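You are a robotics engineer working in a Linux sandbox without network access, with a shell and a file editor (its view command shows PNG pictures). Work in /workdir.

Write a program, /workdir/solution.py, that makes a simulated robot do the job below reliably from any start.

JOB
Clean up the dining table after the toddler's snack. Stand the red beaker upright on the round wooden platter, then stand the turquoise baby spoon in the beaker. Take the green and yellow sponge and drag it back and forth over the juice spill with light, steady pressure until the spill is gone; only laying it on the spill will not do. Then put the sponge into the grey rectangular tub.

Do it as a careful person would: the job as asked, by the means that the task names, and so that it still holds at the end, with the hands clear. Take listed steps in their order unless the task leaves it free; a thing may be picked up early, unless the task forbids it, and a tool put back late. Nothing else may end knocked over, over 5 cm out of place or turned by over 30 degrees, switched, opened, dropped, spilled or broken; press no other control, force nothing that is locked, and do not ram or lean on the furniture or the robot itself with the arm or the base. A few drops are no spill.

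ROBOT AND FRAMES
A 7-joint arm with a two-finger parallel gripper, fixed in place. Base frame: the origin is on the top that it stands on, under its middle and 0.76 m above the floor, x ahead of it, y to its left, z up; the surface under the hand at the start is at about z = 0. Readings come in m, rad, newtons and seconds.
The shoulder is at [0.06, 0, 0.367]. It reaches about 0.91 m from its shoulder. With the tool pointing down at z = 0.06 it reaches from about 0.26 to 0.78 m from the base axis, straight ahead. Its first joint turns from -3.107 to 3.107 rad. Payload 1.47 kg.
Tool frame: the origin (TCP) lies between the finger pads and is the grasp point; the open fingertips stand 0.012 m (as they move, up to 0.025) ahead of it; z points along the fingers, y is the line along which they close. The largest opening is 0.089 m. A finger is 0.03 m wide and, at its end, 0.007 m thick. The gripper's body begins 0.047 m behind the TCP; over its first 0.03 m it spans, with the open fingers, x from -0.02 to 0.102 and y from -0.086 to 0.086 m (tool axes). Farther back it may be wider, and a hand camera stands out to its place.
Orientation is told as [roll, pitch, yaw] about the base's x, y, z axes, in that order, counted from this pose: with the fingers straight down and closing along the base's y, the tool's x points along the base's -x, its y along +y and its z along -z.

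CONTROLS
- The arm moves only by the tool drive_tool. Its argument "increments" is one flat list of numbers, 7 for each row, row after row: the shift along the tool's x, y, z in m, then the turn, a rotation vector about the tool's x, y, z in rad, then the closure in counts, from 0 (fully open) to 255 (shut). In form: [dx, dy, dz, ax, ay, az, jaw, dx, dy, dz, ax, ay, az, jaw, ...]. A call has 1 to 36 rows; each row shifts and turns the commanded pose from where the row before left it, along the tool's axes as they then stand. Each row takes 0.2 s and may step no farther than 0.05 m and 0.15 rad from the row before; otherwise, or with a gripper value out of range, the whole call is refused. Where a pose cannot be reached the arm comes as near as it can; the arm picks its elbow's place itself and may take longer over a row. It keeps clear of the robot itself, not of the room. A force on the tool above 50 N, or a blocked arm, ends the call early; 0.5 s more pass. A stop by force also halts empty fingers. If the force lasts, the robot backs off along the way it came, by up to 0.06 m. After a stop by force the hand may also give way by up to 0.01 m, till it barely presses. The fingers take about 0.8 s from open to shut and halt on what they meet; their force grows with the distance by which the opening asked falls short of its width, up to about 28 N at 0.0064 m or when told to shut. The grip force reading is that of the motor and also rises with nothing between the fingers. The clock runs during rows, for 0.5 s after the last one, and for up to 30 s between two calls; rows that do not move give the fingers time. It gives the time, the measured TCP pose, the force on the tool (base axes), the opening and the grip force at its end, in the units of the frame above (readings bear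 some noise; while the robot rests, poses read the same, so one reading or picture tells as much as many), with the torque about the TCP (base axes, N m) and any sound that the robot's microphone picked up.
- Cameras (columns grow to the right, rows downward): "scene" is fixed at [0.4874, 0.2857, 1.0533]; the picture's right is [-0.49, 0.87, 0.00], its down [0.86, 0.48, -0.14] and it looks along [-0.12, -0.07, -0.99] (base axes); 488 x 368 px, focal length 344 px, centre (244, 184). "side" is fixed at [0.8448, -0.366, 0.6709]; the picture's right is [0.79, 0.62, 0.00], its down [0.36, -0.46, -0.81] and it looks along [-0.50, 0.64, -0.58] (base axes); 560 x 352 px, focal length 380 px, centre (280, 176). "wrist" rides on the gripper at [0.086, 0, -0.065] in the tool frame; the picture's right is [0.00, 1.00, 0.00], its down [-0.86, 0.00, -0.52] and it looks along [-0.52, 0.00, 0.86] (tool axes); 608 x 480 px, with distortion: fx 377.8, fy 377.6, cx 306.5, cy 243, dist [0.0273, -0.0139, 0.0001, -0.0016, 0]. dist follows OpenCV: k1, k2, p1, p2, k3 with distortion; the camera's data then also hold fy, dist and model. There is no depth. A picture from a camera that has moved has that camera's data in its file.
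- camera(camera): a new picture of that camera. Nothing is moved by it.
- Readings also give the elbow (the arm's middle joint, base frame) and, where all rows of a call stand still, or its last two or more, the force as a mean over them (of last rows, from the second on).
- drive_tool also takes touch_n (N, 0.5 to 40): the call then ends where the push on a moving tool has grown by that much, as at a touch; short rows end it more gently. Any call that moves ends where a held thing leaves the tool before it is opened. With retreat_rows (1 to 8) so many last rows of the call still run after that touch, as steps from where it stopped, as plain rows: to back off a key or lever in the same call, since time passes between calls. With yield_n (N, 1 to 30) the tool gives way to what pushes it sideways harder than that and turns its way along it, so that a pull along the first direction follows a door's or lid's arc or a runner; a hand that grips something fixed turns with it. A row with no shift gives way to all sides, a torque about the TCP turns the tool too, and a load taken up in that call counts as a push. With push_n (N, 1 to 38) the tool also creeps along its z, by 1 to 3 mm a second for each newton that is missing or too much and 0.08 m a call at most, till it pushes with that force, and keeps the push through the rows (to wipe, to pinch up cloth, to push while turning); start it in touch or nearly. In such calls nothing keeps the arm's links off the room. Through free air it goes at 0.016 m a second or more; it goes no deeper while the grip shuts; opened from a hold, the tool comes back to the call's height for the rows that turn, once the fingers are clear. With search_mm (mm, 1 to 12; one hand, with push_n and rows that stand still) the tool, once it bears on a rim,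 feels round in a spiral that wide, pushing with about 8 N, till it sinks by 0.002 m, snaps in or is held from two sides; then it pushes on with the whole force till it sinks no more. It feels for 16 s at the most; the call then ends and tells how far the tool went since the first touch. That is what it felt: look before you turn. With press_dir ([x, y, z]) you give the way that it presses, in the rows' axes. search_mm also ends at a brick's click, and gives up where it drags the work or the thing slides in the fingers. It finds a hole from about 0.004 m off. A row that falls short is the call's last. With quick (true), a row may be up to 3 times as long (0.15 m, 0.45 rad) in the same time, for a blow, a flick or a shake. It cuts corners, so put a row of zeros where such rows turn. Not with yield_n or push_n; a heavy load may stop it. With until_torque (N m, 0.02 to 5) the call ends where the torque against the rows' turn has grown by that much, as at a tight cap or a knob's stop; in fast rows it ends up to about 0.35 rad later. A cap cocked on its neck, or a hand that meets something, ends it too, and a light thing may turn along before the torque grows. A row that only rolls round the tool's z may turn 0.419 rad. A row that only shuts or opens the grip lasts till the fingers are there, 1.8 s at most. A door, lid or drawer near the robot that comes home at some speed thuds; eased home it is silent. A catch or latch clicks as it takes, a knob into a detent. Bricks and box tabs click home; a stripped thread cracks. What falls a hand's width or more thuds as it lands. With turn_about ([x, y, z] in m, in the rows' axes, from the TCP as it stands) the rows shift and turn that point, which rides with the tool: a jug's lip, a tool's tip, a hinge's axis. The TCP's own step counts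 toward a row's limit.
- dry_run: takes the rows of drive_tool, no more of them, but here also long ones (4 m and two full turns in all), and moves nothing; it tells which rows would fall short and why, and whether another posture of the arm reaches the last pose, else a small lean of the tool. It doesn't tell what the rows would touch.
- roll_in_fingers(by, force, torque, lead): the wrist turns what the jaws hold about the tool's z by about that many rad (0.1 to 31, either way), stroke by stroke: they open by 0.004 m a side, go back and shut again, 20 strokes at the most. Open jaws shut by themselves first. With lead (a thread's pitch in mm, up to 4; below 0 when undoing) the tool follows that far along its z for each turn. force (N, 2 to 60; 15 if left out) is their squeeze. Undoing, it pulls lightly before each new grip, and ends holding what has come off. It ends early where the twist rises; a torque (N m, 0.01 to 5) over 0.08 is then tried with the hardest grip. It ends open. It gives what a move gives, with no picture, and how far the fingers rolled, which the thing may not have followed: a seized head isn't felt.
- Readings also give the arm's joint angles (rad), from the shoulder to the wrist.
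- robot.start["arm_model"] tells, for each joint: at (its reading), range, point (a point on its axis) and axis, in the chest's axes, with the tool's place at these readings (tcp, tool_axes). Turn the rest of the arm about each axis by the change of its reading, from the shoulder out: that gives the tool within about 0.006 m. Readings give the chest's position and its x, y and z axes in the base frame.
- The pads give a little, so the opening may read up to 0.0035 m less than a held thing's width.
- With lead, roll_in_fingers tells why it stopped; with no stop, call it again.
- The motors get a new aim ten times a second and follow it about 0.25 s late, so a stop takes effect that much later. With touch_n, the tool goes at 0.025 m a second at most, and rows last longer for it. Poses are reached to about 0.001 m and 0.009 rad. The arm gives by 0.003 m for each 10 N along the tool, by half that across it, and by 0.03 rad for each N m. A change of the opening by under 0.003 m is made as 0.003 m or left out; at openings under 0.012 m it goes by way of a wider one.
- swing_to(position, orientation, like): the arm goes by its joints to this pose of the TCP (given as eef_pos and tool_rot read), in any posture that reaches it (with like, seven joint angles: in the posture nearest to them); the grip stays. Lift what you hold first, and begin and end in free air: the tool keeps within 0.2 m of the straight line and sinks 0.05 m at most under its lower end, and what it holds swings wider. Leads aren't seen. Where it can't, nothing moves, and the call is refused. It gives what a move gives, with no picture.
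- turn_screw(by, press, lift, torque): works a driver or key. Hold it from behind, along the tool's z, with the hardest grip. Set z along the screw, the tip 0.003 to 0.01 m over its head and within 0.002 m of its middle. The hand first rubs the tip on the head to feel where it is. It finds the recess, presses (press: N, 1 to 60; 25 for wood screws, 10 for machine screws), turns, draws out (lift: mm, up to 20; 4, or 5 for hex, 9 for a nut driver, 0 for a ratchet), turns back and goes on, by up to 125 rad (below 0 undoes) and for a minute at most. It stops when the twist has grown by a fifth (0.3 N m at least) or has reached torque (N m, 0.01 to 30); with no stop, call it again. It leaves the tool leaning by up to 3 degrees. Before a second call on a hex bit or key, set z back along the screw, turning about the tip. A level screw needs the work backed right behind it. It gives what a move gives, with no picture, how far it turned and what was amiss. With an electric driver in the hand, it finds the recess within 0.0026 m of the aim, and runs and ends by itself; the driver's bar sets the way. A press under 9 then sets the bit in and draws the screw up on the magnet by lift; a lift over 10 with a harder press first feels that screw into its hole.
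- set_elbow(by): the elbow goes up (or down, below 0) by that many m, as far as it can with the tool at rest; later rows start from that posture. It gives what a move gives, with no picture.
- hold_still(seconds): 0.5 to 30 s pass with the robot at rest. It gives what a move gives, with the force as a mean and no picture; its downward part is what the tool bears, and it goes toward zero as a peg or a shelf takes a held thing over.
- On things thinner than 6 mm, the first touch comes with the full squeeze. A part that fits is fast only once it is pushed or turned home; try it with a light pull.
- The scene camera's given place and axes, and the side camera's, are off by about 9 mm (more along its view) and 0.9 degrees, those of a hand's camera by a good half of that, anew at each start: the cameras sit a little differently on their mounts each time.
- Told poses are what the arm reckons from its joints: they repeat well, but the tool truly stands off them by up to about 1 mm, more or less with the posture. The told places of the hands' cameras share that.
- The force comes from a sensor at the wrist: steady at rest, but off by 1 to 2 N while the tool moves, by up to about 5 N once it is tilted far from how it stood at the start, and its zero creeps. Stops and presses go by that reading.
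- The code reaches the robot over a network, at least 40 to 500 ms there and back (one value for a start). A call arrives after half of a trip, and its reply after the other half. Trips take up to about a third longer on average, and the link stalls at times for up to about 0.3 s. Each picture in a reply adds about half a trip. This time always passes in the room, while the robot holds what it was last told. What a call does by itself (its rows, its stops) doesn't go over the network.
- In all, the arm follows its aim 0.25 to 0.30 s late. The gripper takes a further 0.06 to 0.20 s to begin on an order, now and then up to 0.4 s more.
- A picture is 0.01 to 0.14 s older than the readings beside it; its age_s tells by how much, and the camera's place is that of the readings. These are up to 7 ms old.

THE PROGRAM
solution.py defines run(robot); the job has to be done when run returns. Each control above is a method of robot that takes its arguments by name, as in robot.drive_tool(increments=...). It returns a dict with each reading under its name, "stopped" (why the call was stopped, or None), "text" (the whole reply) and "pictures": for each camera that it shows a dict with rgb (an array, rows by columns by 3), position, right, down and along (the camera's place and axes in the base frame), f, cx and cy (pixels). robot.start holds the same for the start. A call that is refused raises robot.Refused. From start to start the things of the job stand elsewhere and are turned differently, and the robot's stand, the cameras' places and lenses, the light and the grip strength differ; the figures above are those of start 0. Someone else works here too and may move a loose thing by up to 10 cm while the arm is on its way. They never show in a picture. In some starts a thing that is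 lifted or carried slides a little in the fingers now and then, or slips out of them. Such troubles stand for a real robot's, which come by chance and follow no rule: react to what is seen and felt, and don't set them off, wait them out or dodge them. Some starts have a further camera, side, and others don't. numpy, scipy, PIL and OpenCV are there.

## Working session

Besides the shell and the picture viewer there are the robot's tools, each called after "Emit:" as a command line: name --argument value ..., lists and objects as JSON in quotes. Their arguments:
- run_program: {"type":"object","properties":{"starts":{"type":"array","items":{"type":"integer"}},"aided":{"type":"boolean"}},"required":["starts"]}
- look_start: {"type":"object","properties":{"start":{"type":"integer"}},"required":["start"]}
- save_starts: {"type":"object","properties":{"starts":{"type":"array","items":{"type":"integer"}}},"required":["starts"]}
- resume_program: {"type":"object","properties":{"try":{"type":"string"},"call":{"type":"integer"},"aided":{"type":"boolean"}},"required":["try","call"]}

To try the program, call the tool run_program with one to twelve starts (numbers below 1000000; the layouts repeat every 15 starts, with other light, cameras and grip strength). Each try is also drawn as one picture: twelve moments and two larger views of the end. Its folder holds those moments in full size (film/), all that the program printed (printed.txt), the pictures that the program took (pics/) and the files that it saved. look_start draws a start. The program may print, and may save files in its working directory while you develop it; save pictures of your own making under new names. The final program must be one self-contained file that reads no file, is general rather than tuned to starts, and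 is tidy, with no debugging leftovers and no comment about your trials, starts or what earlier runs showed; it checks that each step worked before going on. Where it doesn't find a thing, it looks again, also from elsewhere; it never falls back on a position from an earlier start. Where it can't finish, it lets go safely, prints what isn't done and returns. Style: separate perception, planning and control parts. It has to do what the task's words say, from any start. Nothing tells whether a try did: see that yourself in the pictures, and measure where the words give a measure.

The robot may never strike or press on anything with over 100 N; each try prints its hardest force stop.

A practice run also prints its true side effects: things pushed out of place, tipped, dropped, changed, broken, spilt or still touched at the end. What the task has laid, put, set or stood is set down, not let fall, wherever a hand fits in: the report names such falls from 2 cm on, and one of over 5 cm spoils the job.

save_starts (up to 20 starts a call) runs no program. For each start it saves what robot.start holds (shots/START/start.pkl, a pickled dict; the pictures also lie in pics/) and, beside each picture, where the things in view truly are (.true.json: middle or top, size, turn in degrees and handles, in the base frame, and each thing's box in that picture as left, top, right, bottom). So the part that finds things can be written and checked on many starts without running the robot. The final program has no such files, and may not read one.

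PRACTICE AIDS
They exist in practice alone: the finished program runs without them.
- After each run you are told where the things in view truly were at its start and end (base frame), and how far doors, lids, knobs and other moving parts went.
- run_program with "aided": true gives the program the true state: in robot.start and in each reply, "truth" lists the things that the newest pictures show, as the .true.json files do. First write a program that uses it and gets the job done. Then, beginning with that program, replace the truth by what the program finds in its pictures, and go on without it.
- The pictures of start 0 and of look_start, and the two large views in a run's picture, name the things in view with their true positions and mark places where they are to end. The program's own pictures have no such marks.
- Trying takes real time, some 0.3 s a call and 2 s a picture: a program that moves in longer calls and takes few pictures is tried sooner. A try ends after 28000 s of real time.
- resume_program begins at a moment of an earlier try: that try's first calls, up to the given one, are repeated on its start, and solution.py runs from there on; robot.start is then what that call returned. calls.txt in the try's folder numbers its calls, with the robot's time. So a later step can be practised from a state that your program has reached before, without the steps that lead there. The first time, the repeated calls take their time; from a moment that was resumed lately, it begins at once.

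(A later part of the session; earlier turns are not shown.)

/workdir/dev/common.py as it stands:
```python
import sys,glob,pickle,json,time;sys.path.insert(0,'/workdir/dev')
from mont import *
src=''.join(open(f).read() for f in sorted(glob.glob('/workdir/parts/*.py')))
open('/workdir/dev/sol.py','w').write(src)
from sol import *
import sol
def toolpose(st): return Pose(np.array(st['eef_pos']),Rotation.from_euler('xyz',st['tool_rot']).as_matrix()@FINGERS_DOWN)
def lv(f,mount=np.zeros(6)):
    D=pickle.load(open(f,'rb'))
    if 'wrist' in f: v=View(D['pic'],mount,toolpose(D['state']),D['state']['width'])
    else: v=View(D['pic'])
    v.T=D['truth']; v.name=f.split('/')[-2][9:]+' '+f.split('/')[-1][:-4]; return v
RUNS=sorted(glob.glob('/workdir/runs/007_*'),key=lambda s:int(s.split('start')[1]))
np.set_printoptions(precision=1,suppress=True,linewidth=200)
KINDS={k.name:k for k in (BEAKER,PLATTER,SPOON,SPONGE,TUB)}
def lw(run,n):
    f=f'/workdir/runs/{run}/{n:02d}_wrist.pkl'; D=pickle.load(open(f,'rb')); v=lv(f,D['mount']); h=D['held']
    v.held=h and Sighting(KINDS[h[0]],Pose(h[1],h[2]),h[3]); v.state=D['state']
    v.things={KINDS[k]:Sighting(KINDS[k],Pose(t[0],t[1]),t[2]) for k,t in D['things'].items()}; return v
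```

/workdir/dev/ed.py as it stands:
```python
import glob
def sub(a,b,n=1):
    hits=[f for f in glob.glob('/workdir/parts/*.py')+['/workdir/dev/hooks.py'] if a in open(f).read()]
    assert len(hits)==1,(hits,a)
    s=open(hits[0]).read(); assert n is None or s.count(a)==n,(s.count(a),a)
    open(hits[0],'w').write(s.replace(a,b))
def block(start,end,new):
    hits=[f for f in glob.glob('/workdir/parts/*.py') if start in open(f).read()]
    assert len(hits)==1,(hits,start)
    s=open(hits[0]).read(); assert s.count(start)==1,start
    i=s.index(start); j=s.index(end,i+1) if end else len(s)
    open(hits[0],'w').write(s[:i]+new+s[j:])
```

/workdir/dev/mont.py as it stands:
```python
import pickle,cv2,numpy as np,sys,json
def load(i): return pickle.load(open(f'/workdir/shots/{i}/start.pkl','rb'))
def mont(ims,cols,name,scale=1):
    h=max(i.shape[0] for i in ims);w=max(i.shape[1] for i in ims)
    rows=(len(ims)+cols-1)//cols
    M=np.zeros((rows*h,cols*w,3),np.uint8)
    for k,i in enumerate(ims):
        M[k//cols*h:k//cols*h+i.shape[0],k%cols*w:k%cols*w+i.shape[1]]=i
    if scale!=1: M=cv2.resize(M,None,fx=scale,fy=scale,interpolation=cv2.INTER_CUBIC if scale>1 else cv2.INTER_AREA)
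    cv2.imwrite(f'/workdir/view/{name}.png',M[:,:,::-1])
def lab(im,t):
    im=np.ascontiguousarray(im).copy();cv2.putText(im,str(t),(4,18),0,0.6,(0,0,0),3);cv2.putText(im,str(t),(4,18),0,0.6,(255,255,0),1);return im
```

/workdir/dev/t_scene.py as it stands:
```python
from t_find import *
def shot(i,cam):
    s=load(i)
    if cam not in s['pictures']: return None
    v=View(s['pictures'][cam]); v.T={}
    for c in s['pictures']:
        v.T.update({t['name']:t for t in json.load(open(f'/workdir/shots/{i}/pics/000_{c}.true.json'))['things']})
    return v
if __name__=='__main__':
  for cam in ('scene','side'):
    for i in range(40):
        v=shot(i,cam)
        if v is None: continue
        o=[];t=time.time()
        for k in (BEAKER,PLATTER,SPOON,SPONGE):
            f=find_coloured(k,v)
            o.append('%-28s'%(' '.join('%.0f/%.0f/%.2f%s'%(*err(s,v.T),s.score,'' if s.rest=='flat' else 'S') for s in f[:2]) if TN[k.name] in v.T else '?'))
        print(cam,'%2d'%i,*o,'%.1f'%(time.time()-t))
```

Emit:
run_program --starts '[0,1,2,3,5,6,7,9,10,11,12,13]' --aided true

```text
start 0: the program ran to its end; ended at 406 s after 245 calls; force stops 0; side effects: none; picture: runs/013_start0/film.png
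truly, at the start (base frame, m): red beaker middle [0.234, 0.365, 0.043], turned 134.0 degrees; wooden platter middle [0.51, 0.075, 0.01], turned 134.0 degrees; baby spoon middle [0.35, 0.461, 0.003], turned 134.0 degrees; sponge middle [0.192, 0.194, 0.016]; sink caddy middle [0.535, 0.513, 0.045], turned 134.0 degrees
truly, at the end (base frame, m): red beaker middle [0.511, 0.073, 0.048], turned 86.0 degrees; wooden platter middle [0.51, 0.075, 0.01], turned 134.0 degrees; baby spoon middle [0.507, 0.057, 0.073], turned 78.0 degrees; sponge middle [0.316, 0.3, 0.016]; sink caddy middle [0.535, 0.513, 0.045], turned 134.0 degrees
put sponge in tub: the tub is not where it was
put sponge in tub: the tub is not where it was
put sponge in tub: it found no way there; nothing moved
put sponge in tub: there is no clear way for the hand
Not done: put sponge in tub.

start 1: the program ran to its end; ended at 122 s after 77 calls; force stops 0; side effects: none; picture: runs/013_start1/film.png
truly, at the start (base frame, m): red beaker middle [0.133, 0.361, 0.043], turned 137.0 degrees; wooden platter middle [0.427, 0.09, 0.01], turned 137.0 degrees; baby spoon middle [0.242, 0.465, 0.003], turned 137.0 degrees; sponge middle [0.233, 0.198, 0.016]; sink caddy middle [0.424, 0.529, 0.045], turned 137.0 degrees; bunch of bananas middle [0.735, 0.492, 0.24], turned 134.0 degrees; wire fruit stand middle [0.717, 0.455, 0.216], turned -171.0 degrees
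truly, at the end (base frame, m): red beaker middle [0.35, 0.429, 0.043], turned 68.0 degrees; wooden platter middle [0.427, 0.092, 0.01], turned 138.0 degrees; baby spoon middle [0.242, 0.465, 0.003], turned 137.0 degrees; sponge middle [0.233, 0.198, 0.016]; sink caddy middle [0.424, 0.529, 0.045], turned 137.0 degrees; bunch of bananas middle [0.735, 0.492, 0.24], turned 134.0 degrees; wire fruit stand middle [0.717, 0.455, 0.216], turned -171.0 degrees
stand beaker on platter: the beaker is not where it was
stand beaker on platter: the beaker met something on its way down
stand beaker on platter: the beaker met something on its way down
stand beaker on platter: the beaker met something on its way down
Not done: stand beaker on platter, stand spoon in beaker, wipe up spill, put sponge in tub.

start 2: the program ran to its end; ended at 234 s after 142 calls; force stops 0; side effects: none; picture: runs/013_start2/film.png
truly, at the start (base frame, m): red beaker middle [0.467, 0.394, 0.043], turned 86.0 degrees; wooden platter middle [0.439, -0.005, 0.01], turned 86.0 degrees; baby spoon middle [0.616, 0.374, 0.003], turned 86.0 degrees; sponge middle [0.263, 0.278, 0.016]; sink caddy middle [0.779, 0.273, 0.045], turned 86.0 degrees
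truly, at the end (base frame, m): red beaker middle [0.435, -0.002, 0.048], turned 38.0 degrees; wooden platter middle [0.439, -0.005, 0.01], turned 86.0 degrees; baby spoon middle [0.419, -0.005, 0.073], turned 13.0 degrees; sponge middle [0.775, 0.248, 0.02]; sink caddy middle [0.779, 0.273, 0.045], turned 86.0 degrees
The job is done.

start 3: the program ran to its end; ended at 101 s after 69 calls; force stops 0; side effects: beaker red n1 tipped; picture: runs/013_start3/film.png
truly, at the start (base frame, m): red beaker middle [0.473, -0.316, 0.043], turned 7.0 degrees; wooden platter middle [0.076, -0.365, 0.01], turned 7.0 degrees; baby spoon middle [0.481, -0.467, 0.003], turned 7.0 degrees; sponge middle [0.344, -0.084, 0.016]; sink caddy middle [0.412, -0.646, 0.045], turned 7.0 degrees
truly, at the end (base frame, m): red beaker middle [0.383, -0.287, 0.03], turned 160.0 degrees; wooden platter middle [0.077, -0.365, 0.01], turned 7.0 degrees; baby spoon middle [0.481, -0.467, 0.003], turned 7.0 degrees; sponge middle [0.344, -0.084, 0.016]; sink caddy middle [0.412, -0.646, 0.045], turned 7.0 degrees
stand beaker on platter: the beaker met something on its way down
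stand beaker on platter: the beaker met something on its way down
stand beaker on platter: the beaker met something on its way down
stand beaker on platter: the beaker met something on its way down
Not done: stand beaker on platter, stand spoon in beaker, wipe up spill, put sponge in tub.

start 5: the program ran to its end; ended at 256 s after 162 calls; force stops 0; side effects: none; picture: runs/013_start5/film.png
truly, at the start (base frame, m): red beaker middle [0.165, 0.402, 0.043], turned 138.0 degrees; wooden platter middle [0.464, 0.137, 0.01], turned 138.0 degrees; baby spoon middle [0.272, 0.508, 0.003], turned 138.0 degrees; sponge middle [0.201, 0.169, 0.016]; sink caddy middle [0.452, 0.575, 0.045], turned 138.0 degrees
truly, at the end (base frame, m): red beaker middle [0.463, 0.139, 0.048], turned 83.0 degrees; wooden platter middle [0.464, 0.137, 0.01], turned 138.0 degrees; baby spoon middle [0.463, 0.123, 0.073], turned 95.0 degrees; sponge middle [0.476, 0.559, 0.02]; sink caddy middle [0.453, 0.577, 0.045], turned 139.0 degrees
put sponge in tub: the tub is not where it was
The job is done.

start 6: the program ran to its end; ended at 208 s after 118 calls; force stops 0; side effects: none; picture: runs/013_start6/film.png
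truly, at the start (base frame, m): red beaker middle [0.354, 0.011, 0.043], turned 90.0 degrees; wooden platter middle [0.353, -0.389, 0.01], turned 90.0 degrees; baby spoon middle [0.504, 0.001, 0.003], turned 90.0 degrees; sponge middle [0.158, -0.136, 0.016]; sink caddy middle [0.673, -0.09, 0.045], turned 90.0 degrees; striped baby top middle [0.536, 0.41, 0.191], its own corners [[0.654, 0.456, 0.028], [0.42, 0.461, 0.041], [0.509, 0.383, 0.225], [0.52, 0.374, 0.23]], 40% lying open
truly, at the end (base frame, m): red beaker middle [0.366, -0.398, 0.048], turned 41.0 degrees; wooden platter middle [0.353, -0.389, 0.01], turned 90.0 degrees; baby spoon middle [0.352, -0.407, 0.073], turned 31.0 degrees; sponge middle [0.158, -0.136, 0.016]; sink caddy middle [0.673, -0.09, 0.045], turned 90.0 degrees; bunch of bananas middle [0.856, -0.344, 0.24], turned 86.0 degrees
wipe up spill: the sponge is not where it was
wipe up spill: the sponge is not where it was
wipe up spill: the sponge is not where it was
wipe up spill: the sponge is not where it was
Not done: wipe up spill, put sponge in tub.

start 7: the program ran to its end; ended at 218 s after 141 calls; force stops 0; side effects: none; picture: runs/013_start7/film.png
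truly, at the start (base frame, m): red beaker middle [0.468, -0.386, 0.043], turned 6.0 degrees; wooden platter middle [0.07, -0.426, 0.01], turned 6.0 degrees; baby spoon middle [0.474, -0.536, 0.003], turned 6.0 degrees; sponge middle [0.3, -0.143, 0.016]; sink caddy middle [0.401, -0.715, 0.045], turned 6.0 degrees
truly, at the end (base frame, m): red beaker middle [0.057, -0.423, 0.048], turned -42.0 degrees; wooden platter middle [0.07, -0.426, 0.01], turned 6.0 degrees; baby spoon middle [0.046, -0.412, 0.073], turned -43.0 degrees; sponge middle [0.376, -0.722, 0.02]; sink caddy middle [0.401, -0.715, 0.045], turned 6.0 degrees
The job is done.

start 9: the program ran to its end; ended at 212 s after 134 calls; force stops 0; side effects: none; picture: runs/013_start9/film.png
truly, at the start (base frame, m): red beaker middle [0.402, 0.115, 0.043], turned 92.0 degrees; wooden platter middle [0.418, -0.285, 0.01], turned 92.0 degrees; baby spoon middle [0.552, 0.111, 0.003], turned 92.0 degrees; sponge middle [0.22, -0.059, 0.016]; sink caddy middle [0.726, 0.028, 0.045], turned 92.0 degrees
truly, at the end (base frame, m): red beaker middle [0.425, -0.284, 0.048], turned 33.0 degrees; wooden platter middle [0.418, -0.285, 0.01], turned 92.0 degrees; baby spoon middle [0.411, -0.291, 0.073], turned 30.0 degrees; sponge middle [0.724, -0.015, 0.02]; sink caddy middle [0.724, 0.014, 0.045], turned 80.0 degrees
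The job is done.

start 10: the program ran to its end; ended at 279 s after 164 calls; force stops 0; side effects: none; picture: runs/013_start10/film.png
truly, at the start (base frame, m): red beaker middle [0.196, 0.405, 0.043], turned 135.0 degrees; wooden platter middle [0.481, 0.124, 0.01], turned 135.0 degrees; baby spoon middle [0.309, 0.505, 0.003], turned 135.0 degrees; sponge middle [0.206, 0.163, 0.016]; sink caddy middle [0.492, 0.563, 0.045], turned 135.0 degrees
truly, at the end (base frame, m): red beaker middle [0.48, 0.127, 0.048], turned 78.0 degrees; wooden platter middle [0.481, 0.124, 0.01], turned 135.0 degrees; baby spoon middle [0.478, 0.111, 0.073], turned 91.0 degrees; sponge middle [0.517, 0.547, 0.02]; sink caddy middle [0.49, 0.56, 0.045], turned 135.0 degrees
put sponge in tub: the tub is not where it was
The job is done.

start 11: the program ran to its end; ended at 287 s after 167 calls; force stops 0; side effects: none; picture: runs/013_start11/film.png
truly, at the start (base frame, m): red beaker middle [0.339, -0.201, 0.043], turned 45.0 degrees; wooden platter middle [0.054, -0.482, 0.01], turned 45.0 degrees; baby spoon middle [0.437, -0.315, 0.003], turned 45.0 degrees; sponge middle [0.142, -0.176, 0.016]; sink caddy middle [0.492, -0.499, 0.045], turned 45.0 degrees
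truly, at the end (base frame, m): red beaker middle [0.058, -0.482, 0.048], turned -2.0 degrees; wooden platter middle [0.054, -0.482, 0.01], turned 45.0 degrees; baby spoon middle [0.043, -0.478, 0.073], turned -15.0 degrees; sponge middle [0.28, -0.297, 0.016]; sink caddy middle [0.492, -0.499, 0.045], turned 45.0 degrees
stand beaker on platter: the beaker is not where it was
wipe up spill: the place of the spill can't be seen whole
wipe up spill: the place of the spill can't be seen whole
wipe up spill: the place of the spill can't be seen whole
wipe up spill: the place of the spill can't be seen whole
Not done: wipe up spill, put sponge in tub.

start 12: the program ran to its end; ended at 231 s after 154 calls; force stops 0; side effects: none; picture: runs/013_start12/film.png
truly, at the start (base frame, m): red beaker middle [0.256, 0.351, 0.043], turned 128.0 degrees; wooden platter middle [0.503, 0.037, 0.01], turned 128.0 degrees; baby spoon middle [0.38, 0.436, 0.003], turned 128.0 degrees; sponge middle [0.238, 0.102, 0.016]; sink caddy middle [0.569, 0.47, 0.045], turned 128.0 degrees
truly, at the end (base frame, m): red beaker middle [0.505, 0.033, 0.048], turned 70.0 degrees; wooden platter middle [0.503, 0.037, 0.01], turned 128.0 degrees; baby spoon middle [0.502, 0.017, 0.073], turned 75.0 degrees; sponge middle [0.59, 0.421, 0.02]; sink caddy middle [0.586, 0.447, 0.045], turned 104.0 degrees
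stand spoon in beaker: the spoon slipped out of the fingers
The job is done.

start 13: the program ran to its end; ended at 115 s after 69 calls; force stops 0; side effects: none; picture: runs/013_start13/film.png
truly, at the start (base frame, m): red beaker middle [0.193, 0.421, 0.043], turned 137.0 degrees; wooden platter middle [0.484, 0.147, 0.01], turned 137.0 degrees; baby spoon middle [0.303, 0.523, 0.003], turned 137.0 degrees; sponge middle [0.212, 0.231, 0.016]; sink caddy middle [0.485, 0.585, 0.045], turned 137.0 degrees; striped baby top middle [0.027, 0.827, 0.191], its own corners [[0.074, 0.944, 0.028], [-0.089, 0.777, 0.041], [0.028, 0.788, 0.225], [0.043, 0.79, 0.23]], 40% lying open
truly, at the end (base frame, m): red beaker middle [0.287, 0.351, 0.043], turned -16.0 degrees; wooden platter middle [0.485, 0.147, 0.01], turned 138.0 degrees; baby spoon middle [0.303, 0.523, 0.003], turned 137.0 degrees; sponge middle [0.212, 0.231, 0.016]; sink caddy middle [0.485, 0.585, 0.045], turned 137.0 degrees
stand beaker on platter: the beaker met something on its way down
stand beaker on platter: the beaker met something on its way down
stand beaker on platter: the beaker met something on its way down
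stand beaker on platter: the beaker met something on its way down
Not done: stand beaker on platter, stand spoon in beaker, wipe up spill, put sponge in tub.
```

```bash
cd /workdir
cat > dev/lg.sh <<'E'
#!/bin/bash
sed -n "/$2/,\$p" /workdir/runs/$1/log.txt | grep -v "= find \|^> locate" | sed 's/ J3\/7//; s/ [0-9.]*s$//; s/, /,/g; s/  */ /g' | grep -E "${4:-.}" | head -$3 | cut -c1-200
E
chmod +x dev/lg.sh; dev/lg.sh 013_start3 'squared_up' 24; echo; dev/lg.sh 013_start13 'squared_up' 14;  dev/lg.sh 013_start7 'squared_up' 14; python - <<'E'
import sys;sys.path.insert(0,'/workdir/dev')
from common import *
mont([lab(lw(f'013_start{s}',n).rgb,f'{s} {n}') for s in (3,13,7) for n in (9,10,11,12)],4,'a',0.7)
E
```

```text
 = squared_up <beaker flat [0.0015,0.0,0.0267] rv[180,0,100] s0.97>
 29 PIC 10
 = follow_in_hand <beaker flat [0.0015,0.0,0.0267] rv[180,0,100] s0.98>
 30 drive 5 t 47.9 [0.4709,-0.3171,0.1183] F [0.2,0.1,-0.5] w 0.0642 16.5 -0.8 1.3 
 32 drive 23 t 53.3 [0.0763,-0.3626,0.1133] F [0.3,0.1,-0.5] w 0.0642 16.5 -1.2 1.1 
 = start_best <plan c0.00 [0.077,-0.365,0.075] tw-1.71 lean[-0.0,0.0]>
 33 PIC 11 true in hand [-0.0016,0.0007,0.0263] tilt 0
 = follow_in_hand <beaker flat [0.0066,0.0,-0.0067] rv[-178,0,100] s0.97>
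 35 drive 4 t 55.2 [0.0822,-0.3652,0.0814] F [0.1,0.1,-0.3] w 0.0642 16.5 -0.9 1.0 
 = start_best <plan c0.00 [0.082,-0.365,0.042] tw-1.73 lean[0.04,-0.01]>
 36 PIC 12 true in hand [-0.0017,0.0005,0.0265] tilt 3
 = follow_in_hand <beaker flat [0.0072,0.0,-0.0059] rv[-179,0,100] s0.97>
 = follow <platter flat [0.0662,-0.3645,0.01] rv[0,0,125] s1.00>
 37 drive 6 touch_n=3.0 t 56.7 [0.082,-0.3646,0.0746] F [0.4,0.1,-0.4] w 0.0638 16.6 -0.9 0.9 stopped in row 3: TOUCH
 38 drive 1 t 57.6 [0.0819,-0.3654,0.0822] F [0.0,0.0,-0.3] w 0.0638 16.3 -0.9 1.0 
! stand_beaker_on_platter the beaker met something on its way down
> stand_beaker_on_platter
 40 drive 12 t 61 [0.1611,-0.4959,0.2717] F [-0.1,-0.5,-0.5] w 0.0638 15.7 -1.3 1.6 
 = start_best <plan c0.49 [0.162,-0.495,0.272] tw-1.76 lean[-0.39,0.08]>
 41 PIC 13 true in hand [-0.0013,-0.0,0.0263] tilt 24
 = follow_in_hand <beaker flat [0.0075,0.0,-0.0066] rv[-176,-1,100] s0.97>
 = locate <platter flat [0.0754,-0.3673,0.01] rv[0,0,48] s0.93>
> pick beaker
 43 drive 12 t 64.5 [0.0833,-0.3678,0.0828] F [0.0,-0.2,-0.8] w 0.0638 15.7 -0.9 1.0 

 = squared_up <beaker flat [0.0028,0.0,0.0267] rv[180,0,-6] s0.94>
 29 PIC 10
 = follow_in_hand <beaker flat [0.0028,0.0,0.0267] rv[180,0,-6] s0.98>
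 30 drive 5 t 49 [0.1929,0.4201,0.1185] F [-0.1,-0.1,-0.2] w 0.066 19 -0.8 0.8 
 32 drive 23 t 54.6 [0.4813,0.1459,0.1176] F [0.0,0.0,-0.3] w 0.066 19.6 -1.0 0.6 
 = start_best <plan c0.00 [0.482,0.147,0.075] tw-1.23 lean[0.0,-0.0]>
 33 PIC 11 true in hand [-0.0017,0.0003,0.0266] tilt 0
 = follow_in_hand <beaker flat [0.0062,0.0,-0.0014] rv[180,3,-6] s0.97>
 35 drive 4 t 56.8 [0.4797,0.1511,0.0871] F [-0.1,-0.1,-0.3] w 0.066 19.5 -0.9 0.6 
 = start_best <plan c0.00 [0.48,0.15,0.047] tw-1.24 lean[0.05,0.01]>
 36 PIC 12 true in hand [-0.0013,0.0002,0.0262] tilt 3
 = follow_in_hand <beaker flat [0.0067,0.0,-0.0006] rv[180,2,-6] s0.97>
 = follow <platter flat [0.4886,0.1389,0.01] rv[0,0,19] s1.00>
 37 drive 6 touch_n=3.0 t 58.8 [0.4791,0.1512,0.0745] F [-0.1,-0.1,-0.3] w 0.0655 18.9 -0.9 0.5 stopped in row 4: TOUCH
 = squared_up <beaker flat [0.0063,0.0,0.026] rv[-180,0,166] s0.93>
 30 PIC 10
 = follow_in_hand <beaker flat [0.0063,0.0,0.026] rv[-180,0,166] s0.97>
 31 drive 5 t 45.5 [0.468,-0.3859,0.1193] F [0.0,0.0,-0.3] w 0.0636 14 -0.6 1.2 
 33 drive 23 t 50.8 [0.0769,-0.4256,0.1138] F [-0.1,0.1,-0.7] w 0.0636 16.1 -0.9 1.1 
 = start_best <plan c0.00 [0.077,-0.426,0.074] tw-1.59 lean[0.01,-0.0]>
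 34 PIC 11 true in hand [0.002,-0.0003,0.0188] tilt 1
 = follow_in_hand <beaker flat [0.0064,-0.0,0.0235] rv[177,13,166] s0.96>
 36 drive 5 t 52.6 [0.0816,-0.426,0.11] F [0.2,-0.2,-0.7] w 0.0636 16.4 -1.0 1.3 
 = start_best <plan c0.01 [0.082,-0.426,0.07] tw-1.60 lean[-0.23,0.0]>
 37 PIC 12 true in hand [0.0016,-0.0008,0.0178] tilt 13
 = follow_in_hand <beaker flat [0.0064,-0.0,0.0223] rv[177,12,166] s0.97>
 = follow <platter flat [0.0721,-0.4268,0.01] rv[0,0,115] s0.99>
 38 drive 7 touch_n=3.0 t 54.9 [0.0821,-0.425,0.0798] F [-0.4,0.3,-0.2] w 0.0636 16 -0.9 1.3 
```

View /workdir/view/a.png

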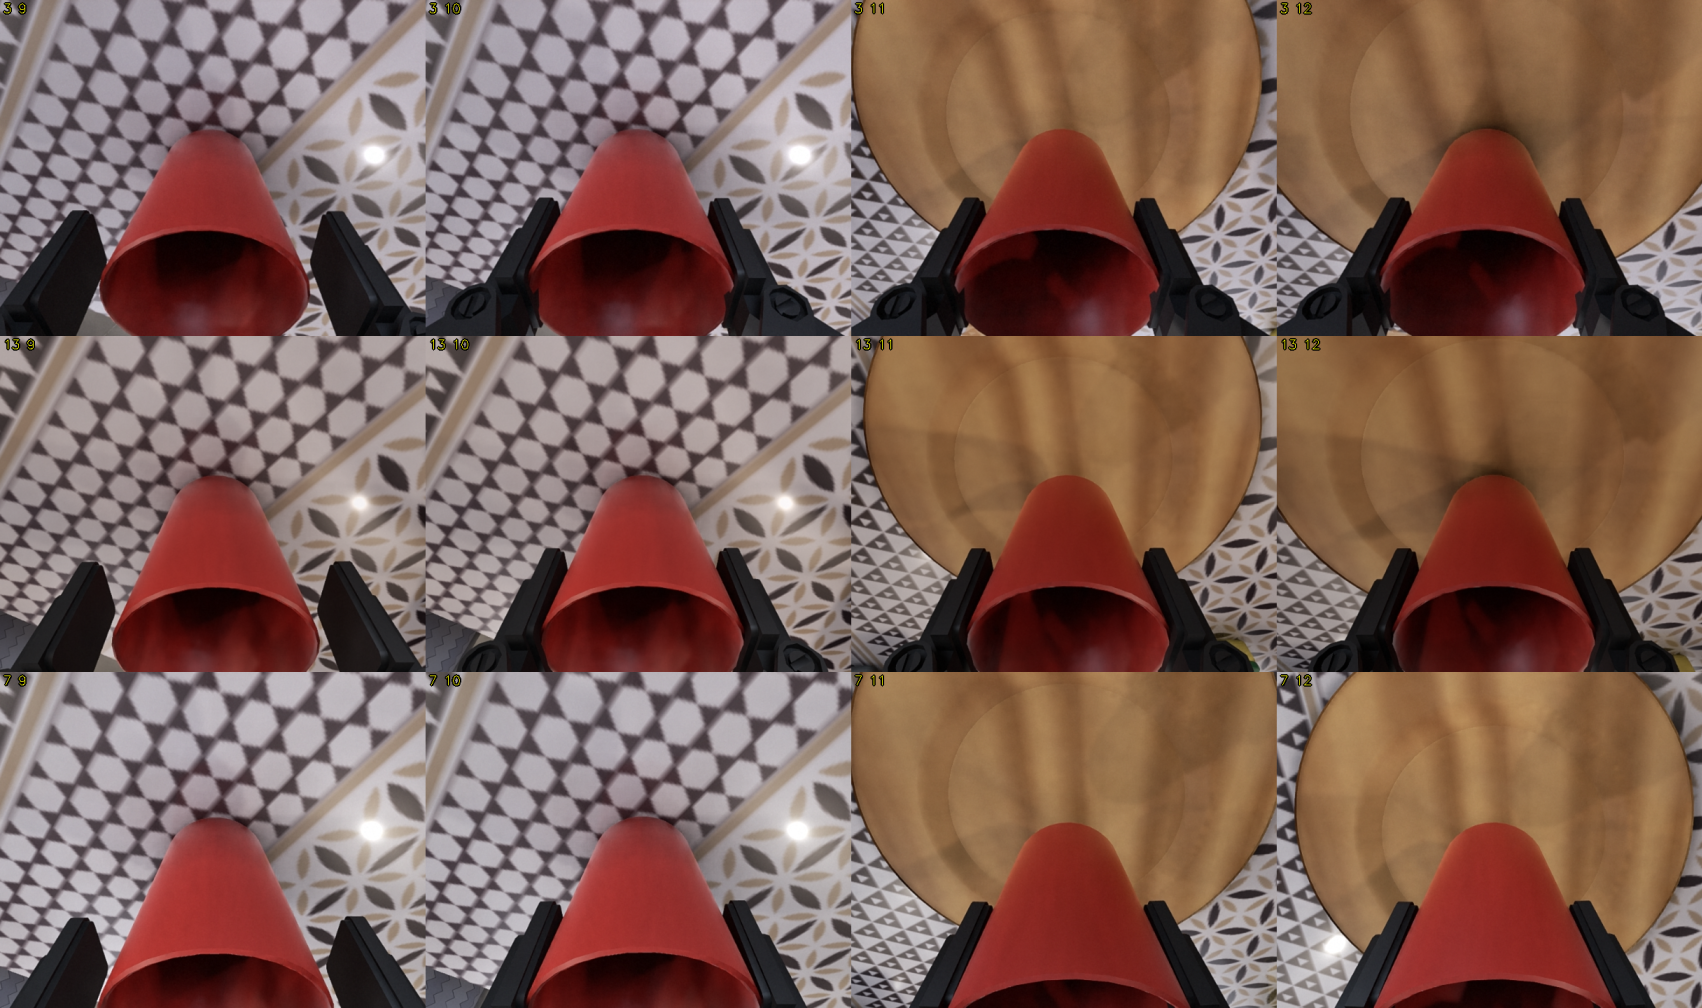

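```bash
cd /workdir && ls -la . parts dev && wc -l parts/*.py
```

```text
.:
total 116
drwxr-xr-x  9 agent agent  4096 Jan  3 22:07 .
drwxr-xr-x 22 root  root   4096 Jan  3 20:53 ..
drwxr-xr-x  2 agent agent  4096 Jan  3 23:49 dev
-rwxr-xr-x  1 agent agent   152 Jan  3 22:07 mk.sh
drwxr-xr-x  2 agent agent  4096 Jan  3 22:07 parts
drwxr-xr-x  2 agent agent  4096 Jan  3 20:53 pics
drwxr-xr-x 35 agent agent  4096 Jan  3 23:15 runs
drwxr-xr-x 42 agent agent  4096 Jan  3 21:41 shots
-rw-r--r--  1 agent agent 69911 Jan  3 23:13 solution.py
drwxr-xr-x  3 agent agent  4096 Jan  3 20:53 start0
drwxr-xr-x  2 agent agent  4096 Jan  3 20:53 view

dev:
total 144
drwxr-xr-x 2 agent agent  4096 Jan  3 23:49 .
drwxr-xr-x 9 agent agent  4096 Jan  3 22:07 ..
-rw-r--r-- 1 agent agent  1129 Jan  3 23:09 common.py
-rw-r--r-- 1 agent agent   597 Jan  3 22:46 ed.py
-rw-r--r-- 1 agent agent   524 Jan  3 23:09 g.py
-rw-r--r-- 1 agent agent  4233 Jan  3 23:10 hooks.py
-rwxr-xr-x 1 agent agent   187 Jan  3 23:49 lg.sh
-rw-r--r-- 1 agent agent  2642 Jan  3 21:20 lib0.py
-rw-r--r-- 1 agent agent   728 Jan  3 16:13 mont.py
-rw-r--r-- 1 agent agent  1384 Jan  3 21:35 mounts.pkl
-rw-r--r-- 1 agent agent 65678 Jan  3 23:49 sol.py
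-rw-r--r-- 1 agent agent   260 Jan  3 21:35 t_cal.py
-rw-r--r-- 1 agent agent  1351 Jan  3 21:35 t_col.py
-rw-r--r-- 1 agent agent  2029 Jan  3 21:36 t_find.py
-rw-r--r-- 1 agent agent  1507 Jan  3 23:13 t_plan.py
-rw-r--r-- 1 agent agent   744 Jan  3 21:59 t_scene.py
-rw-r--r-- 1 agent agent  1083 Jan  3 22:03 t_tub.py
-rw-r--r-- 1 agent agent   292 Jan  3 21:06 v.py
-rw-r--r-- 1 agent agent   271 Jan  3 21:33 v2.py

parts:
total 88
drwxr-xr-x 2 agent agent  4096 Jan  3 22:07 .
drwxr-xr-x 9 agent agent  4096 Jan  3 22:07 ..
-rw-r--r-- 1 agent agent  4075 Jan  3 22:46 00_head.py
-rw-r--r-- 1 agent agent  8493 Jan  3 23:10 10_view.py
-rw-r--r-- 1 agent agent 17640 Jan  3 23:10 20_find.py
-rw-r--r-- 1 agent agent 17178 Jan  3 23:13 30_plan.py
-rw-r--r-- 1 agent agent  4480 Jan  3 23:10 40_control.py
-rw-r--r-- 1 agent agent 13812 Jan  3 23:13 50_job.py
  132 parts/00_head.py
  180 parts/10_view.py
  393 parts/20_find.py
  330 parts/30_plan.py
  111 parts/40_control.py
  322 parts/50_job.py
 1468 total
```

```bash
cd /workdir && cat parts/00_head.py parts/10_view.py
```

```text
"""Clears the table after a snack: beaker onto the platter, spoon into the beaker,
spill wiped up with the sponge, sponge into the tub.

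The parts are geometry, perception, planning, control and the job that joins them.
Lengths are in m and angles in rad, in the base frame unless said otherwise.
"""
import itertools
from dataclasses import dataclass, replace
from functools import cache, cached_property

import cv2
import numpy as np
from scipy import ndimage
from scipy.optimize import least_squares, minimize
from scipy.spatial import ConvexHull
from scipy.spatial.transform import Rotation

# ======================================================================================
# Geometry
# ======================================================================================

UP = np.array([0.0, 0.0, 1.0])
FINGERS_DOWN = np.diag([-1.0, 1.0, -1.0])
ARM_AXIS = np.array([0.06, 0.0, 0.0])

BEAKER_HEIGHT, BEAKER_FOOT_RADIUS, BEAKER_RIM_RADIUS = 0.085, 0.027, 0.0343
BEAKER_FLOOR = 0.004
PLATTER_RADIUS, PLATTER_HEIGHT, PLATTER_FLOOR = 0.13, 0.02, 0.006
SPOON_LENGTH, SPOON_THICKNESS = 0.15, 0.006
SPONGE_SIZE = np.array([0.0943, 0.0646, 0.032])
TUB_SIZE = np.array([0.16, 0.10, 0.09])
TUB_WALL = 0.003
FULL_OPENING, RELEASE_OPENING, FINGER_HALF_WIDTH = 0.0889, 0.072, 0.015


def wrap(angle):
    return (angle + np.pi) % (2 * np.pi) - np.pi


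def turn(vector):
    return Rotation.from_rotvec(vector).as_matrix()


def turn_vector(matrix):
    return Rotation.from_matrix(matrix).as_rotvec()


def level(azimuth):
    return np.array([np.cos(azimuth), np.sin(azimuth), 0.0])


def azimuth_of(vector):
    return float(np.arctan2(vector[1], vector[0]))


def bearing_of(point):
    return azimuth_of(point - ARM_AXIS)


def plan_distance(a, b):
    return float(np.hypot(a[0] - b[0], a[1] - b[1]))


def at_height(point, z):
    return np.array([point[0], point[1], z], float)


def ramp(value, start, end):
    """0 up to `start`, then growing so that it is 1 at `end`."""
    return max(0.0, float((value - start) / (end - start)))


def ring(radius, z, count=36):
    angles = np.arange(count) * 2 * np.pi / count
    return np.c_[radius * np.cos(angles), radius * np.sin(angles), np.full(count, z)]


def lattice(*axes):
    return np.array(list(itertools.product(*axes)), float)


def hand_rotation(heading, pitch=0.0):
    """Fingers down, hand camera towards `heading`, fingers swung that way by `pitch`."""
    return turn(UP * (heading - np.pi)) @ FINGERS_DOWN @ turn([0.0, pitch, 0.0])


def finger_reach(width):
    """How far the fingertips stand ahead of the TCP at this opening."""
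    return float(np.interp(width, [0.0, 0.014, 0.034, 0.06, 0.075, 0.089],
                           [0.0246, 0.0254, 0.0249, 0.0212, 0.0173, 0.0124]))


def pad_centre(width):
    return np.array([0.0, 0.0, finger_reach(width) - 0.008])


@dataclass
class Pose:
    position: np.ndarray
    rotation: np.ndarray

    def __matmul__(self, other):
        return Pose(self.apply(other.position), self.rotation @ other.rotation)

    def apply(self, points):
        return np.asarray(points, float) @ self.rotation.T + self.position

    def inverse(self):
        return Pose(-self.rotation.T @ self.position, self.rotation.T)

    def shifted(self, offset):
        return Pose(self.position + offset, self.rotation)

    def gap(self, other):
        """The distance and the angle to another pose."""
        return (float(np.linalg.norm(other.position - self.position)),
                float(np.linalg.norm(turn_vector(self.rotation.T @ other.rotation))))

    def towards(self, other, share):
        rotation = self.rotation @ turn(share * turn_vector(self.rotation.T @ other.rotation))
        return Pose(self.position + share * (other.position - self.position), rotation)

    @property
    def heading(self):
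        return azimuth_of(self.rotation[:, 0])


def pose_with(local, point, rotation):
    """The pose, so turned, that brings one of its own points to a point of the room."""
    return Pose(point - rotation @ np.asarray(local, float), rotation)


# ======================================================================================
# Perception: cameras
# ======================================================================================

class Grid:
    """A square, level raster onto which pictures are redrawn as if seen from above."""

    def __init__(self, centre, half, step):
        offsets = np.arange(-round(half / step), round(half / step) + 1) * step
        x, y = np.meshgrid(offsets, offsets)
        self.points = np.dstack([x, y, np.zeros_like(x)]) + centre
        self.step = step

    def point(self, column, row):
        return self.points[0, 0] + self.step * np.array([column, row, 0.0])


def sample_pixels(image, pixels):
    """The image's values at these columns and rows; zero outside it."""
    return ndimage.map_coordinates(np.asarray(image, np.float32),
                                   [pixels[..., 1], pixels[..., 0]], order=1)


def grown(mask, pixels):
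    return ndimage.maximum_filter(mask, 2 * pixels + 1)


class View:
    """A picture with its camera's geometry; for the hand camera also the tool's state."""

    def __init__(self, picture, mount=np.zeros(6), tool=None, width=None):
        self.rgb = np.ascontiguousarray(picture["rgb"], np.uint8)
        self.focal = np.array([picture["f"], picture.get("fy", picture["f"])], float)
        self.middle = np.array([picture["cx"], picture["cy"]], float) - 0.5
        self.lens = np.array(picture.get("dist", np.zeros(5)), float)
        axes = np.column_stack([picture[name] for name in ("right", "down", "along")])
        self.told = Pose(np.array(picture["position"], float), turn(turn_vector(axes)))
        self.tool, self.width = tool, width
        self.covered = np.zeros(self.rgb.shape[:2], bool)
        self.remount(mount)

    def remount(self, mount):
        """Corrects the told place by a shift and a turn in the camera's own axes."""
        self.pose = self.told @ Pose(mount[:3], turn(mount[3:]))

    def _distort(self, flat):
        k1, k2, p1, p2, k3 = self.lens
        x, y = flat[..., 0], flat[..., 1]
        r2 = np.minimum(x * x + y * y, 2.0)
        radial = 1 + r2 * (k1 + r2 * (k2 + r2 * k3))
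        return np.stack([x * radial + 2 * p1 * x * y + p2 * (r2 + 2 * x * x),
                         y * radial + 2 * p2 * x * y + p1 * (r2 + 2 * y * y)], axis=-1)

    def project(self, points):
        local = self.pose.inverse().apply(points)
        flat = np.clip(local[..., :2] / np.maximum(local[..., 2:], 1e-3), -5.0, 5.0)
        return self._distort(flat) * self.focal + self.middle

    def cast(self, pixels, z):
        """Where the rays through these pixels meet the level plane at height z."""
        seen = (np.asarray(pixels, float) - self.middle) / self.focal
        flat = seen
        for _ in range(4):
            flat = flat + seen - self._distort(flat)
        rays = np.concatenate([flat, np.ones_like(flat[..., :1])], -1) @ self.pose.rotation.T
        drop = self.pose.position[2] - z
        return self.pose.position + rays * drop / np.maximum(-rays[..., 2:], 1e-3)

    def redraw(self, image, grid):
        pixels = self.project(grid.points).astype(np.float32)
        return cv2.remap(image.astype(np.float32), pixels, None, cv2.INTER_LINEAR)

    def sample(self, image, points):
        return sample_pixels(image, self.project(points))

    def outline(self, points):
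        """The mask of the convex hull of these points in the picture."""
        mask = np.zeros(self.rgb.shape[:2], np.uint8)
        hull = cv2.convexHull(np.round(self.project(points)).astype(np.int32))
        return cv2.fillConvexPoly(mask, hull, 1) > 0

    def cover(self, points):
        """Marks what these points of a held thing, told in the tool frame, hide."""
        self.covered = grown(self.outline(self.tool.apply(points)), 8)

    def clear_area(self, margin=0.002):
        """The pixels that are not at the border, behind a finger or behind what is held."""
        clear = np.pad(~self.covered[3:-3, 3:-3], 3)
        if self.tool is None:
            return clear
        tip, inner = finger_reach(self.width) + margin, self.width / 2 - margin
        across = (-FINGER_HALF_WIDTH - margin, FINGER_HALF_WIDTH + margin)
        sections = ((0.008, 0.0), (0.015, 0.014), (0.024, 0.034))
        for side, (thickness, back) in itertools.product((-1, 1), sections):
            outer = inner + thickness + 2 * margin
            block = lattice(across, (side * inner, side * outer), (tip - back, -0.05))
            clear &= ~self.outline(self.tool.apply(block))
        return clear

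    @cached_property
    def grey(self):
        return self.rgb.mean(axis=2, dtype=np.float32)

    @cached_property
    def tones(self):
        """Log red/green, log green/blue and brightness, relative to the cloth's white."""
        rgb = cv2.GaussianBlur(self.rgb.astype(np.float32), (0, 0), 0.7)
        pale = rgb[rgb.min(axis=2) >= 0.72 * rgb.max(axis=2)]
        pale = pale if len(pale) > 500 else rgb.reshape(-1, 3)
        shade = pale.sum(axis=1)
        low, high = np.percentile(shade, [70, 90])
        white = np.median(pale[(shade >= low) & (shade <= high)], axis=0)
        red, green, blue = np.moveaxis(rgb / np.maximum(white, 1.0) + 0.04, 2, 0)
        return np.log(red / green), np.log(green / blue), (red + green + blue) / 3

    @property
    def aim(self):
        """The spot of the table in the upper middle of the picture."""
        return self.cast(self.middle * [1.0, 0.75], 0.0)


def best_match(image, patch):
    """The column and row at which the patch fits the image best, and how well."""
    scores = cv2.matchTemplate(image, patch, cv2.TM_CCOEFF_NORMED)
    row, column = np.unravel_index(np.argmax(scores), scores.shape)
    if not (0 < row < scores.shape[0] - 1 and 0 < column < scores.shape[1] - 1):
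        return np.array([column, row], float), 0.0
    lines = (scores[row, column - 1:column + 2], scores[row - 1:row + 2, column])
    fine = [(a - c) / (2 * min(a - 2 * b + c, -1e-6)) for a, b, c in lines]
    return np.array([column, row]) + fine, float(scores[row, column])


def match_table_pattern(first, second):
    """Pairs of pixels that show the same spot of the tablecloth in two views."""
    grid = Grid((first.aim + second.aim) / 2, 0.22, 0.001)
    maps, valid = [], []
    for view in (first, second):
        seen = view.redraw(view.clear_area(0.012), grid) > 0.99
        shade = view.redraw(np.log(view.grey + 10), grid)
        valid.append(ndimage.minimum_filter(seen, 15))
        maps.append((shade - cv2.GaussianBlur(shade, (0, 0), 5)) * valid[-1])
    place, _ = best_match(maps[1][50:-50, 50:-50], maps[0][90:-90, 90:-90])
    right, down = np.round(place - 40).astype(int)
    half, wide = 18, 24
    pairs = []
    for row, column in itertools.product(range(70, len(maps[0]) - 70, 20), repeat=2):
        here = np.s_[row - half:row + half + 1, column - half:column + half + 1]
        there = np.s_[row + down - wide:row + down + wide + 1,
                      column + right - wide:column + right + wide + 1]
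        if not (valid[0][here].all() and valid[1][there].all()) or maps[0][here].std() < 0.08:
            continue
        place, score = best_match(maps[1][there], maps[0][here])
        if score > 0.85:
            moved = place - (wide - half) + (column + right, row + down)
            pairs.append((first.project(grid.point(column, row)),
                          second.project(grid.point(*moved))))
    return np.array(pairs).reshape(-1, 2, 2)


def calibrate_hand_camera(views):
    """The mounting error under which all views show the flat tablecloth alike, or None."""
    spread = np.array([0.008] * 3 + [0.012] * 3)
    mount = np.zeros(6)

    def misfit(candidate, matches):
        for view in views:
            view.remount(candidate)
        gaps = [a.cast(pairs[:, 0], 0.0) - b.cast(pairs[:, 1], 0.0) for a, b, pairs in matches]
        return np.r_[np.vstack(gaps)[:, :2].ravel() / 0.001, candidate / spread]

    for loss in ("soft_l1", "cauchy"):
        matches = [(a, b, match_table_pattern(a, b)) for a, b in itertools.combinations(views, 2)
                   if plan_distance(a.aim, b.aim) < 0.25]
        if sum(len(pairs) > 10 for _, _, pairs in matches) < 3:
            return None
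        mount = least_squares(misfit, mount, args=(matches,), x_scale=spread, loss=loss).x
        error = np.median(np.abs(misfit(mount, matches)))
    return mount if error < 0.6 else None
```

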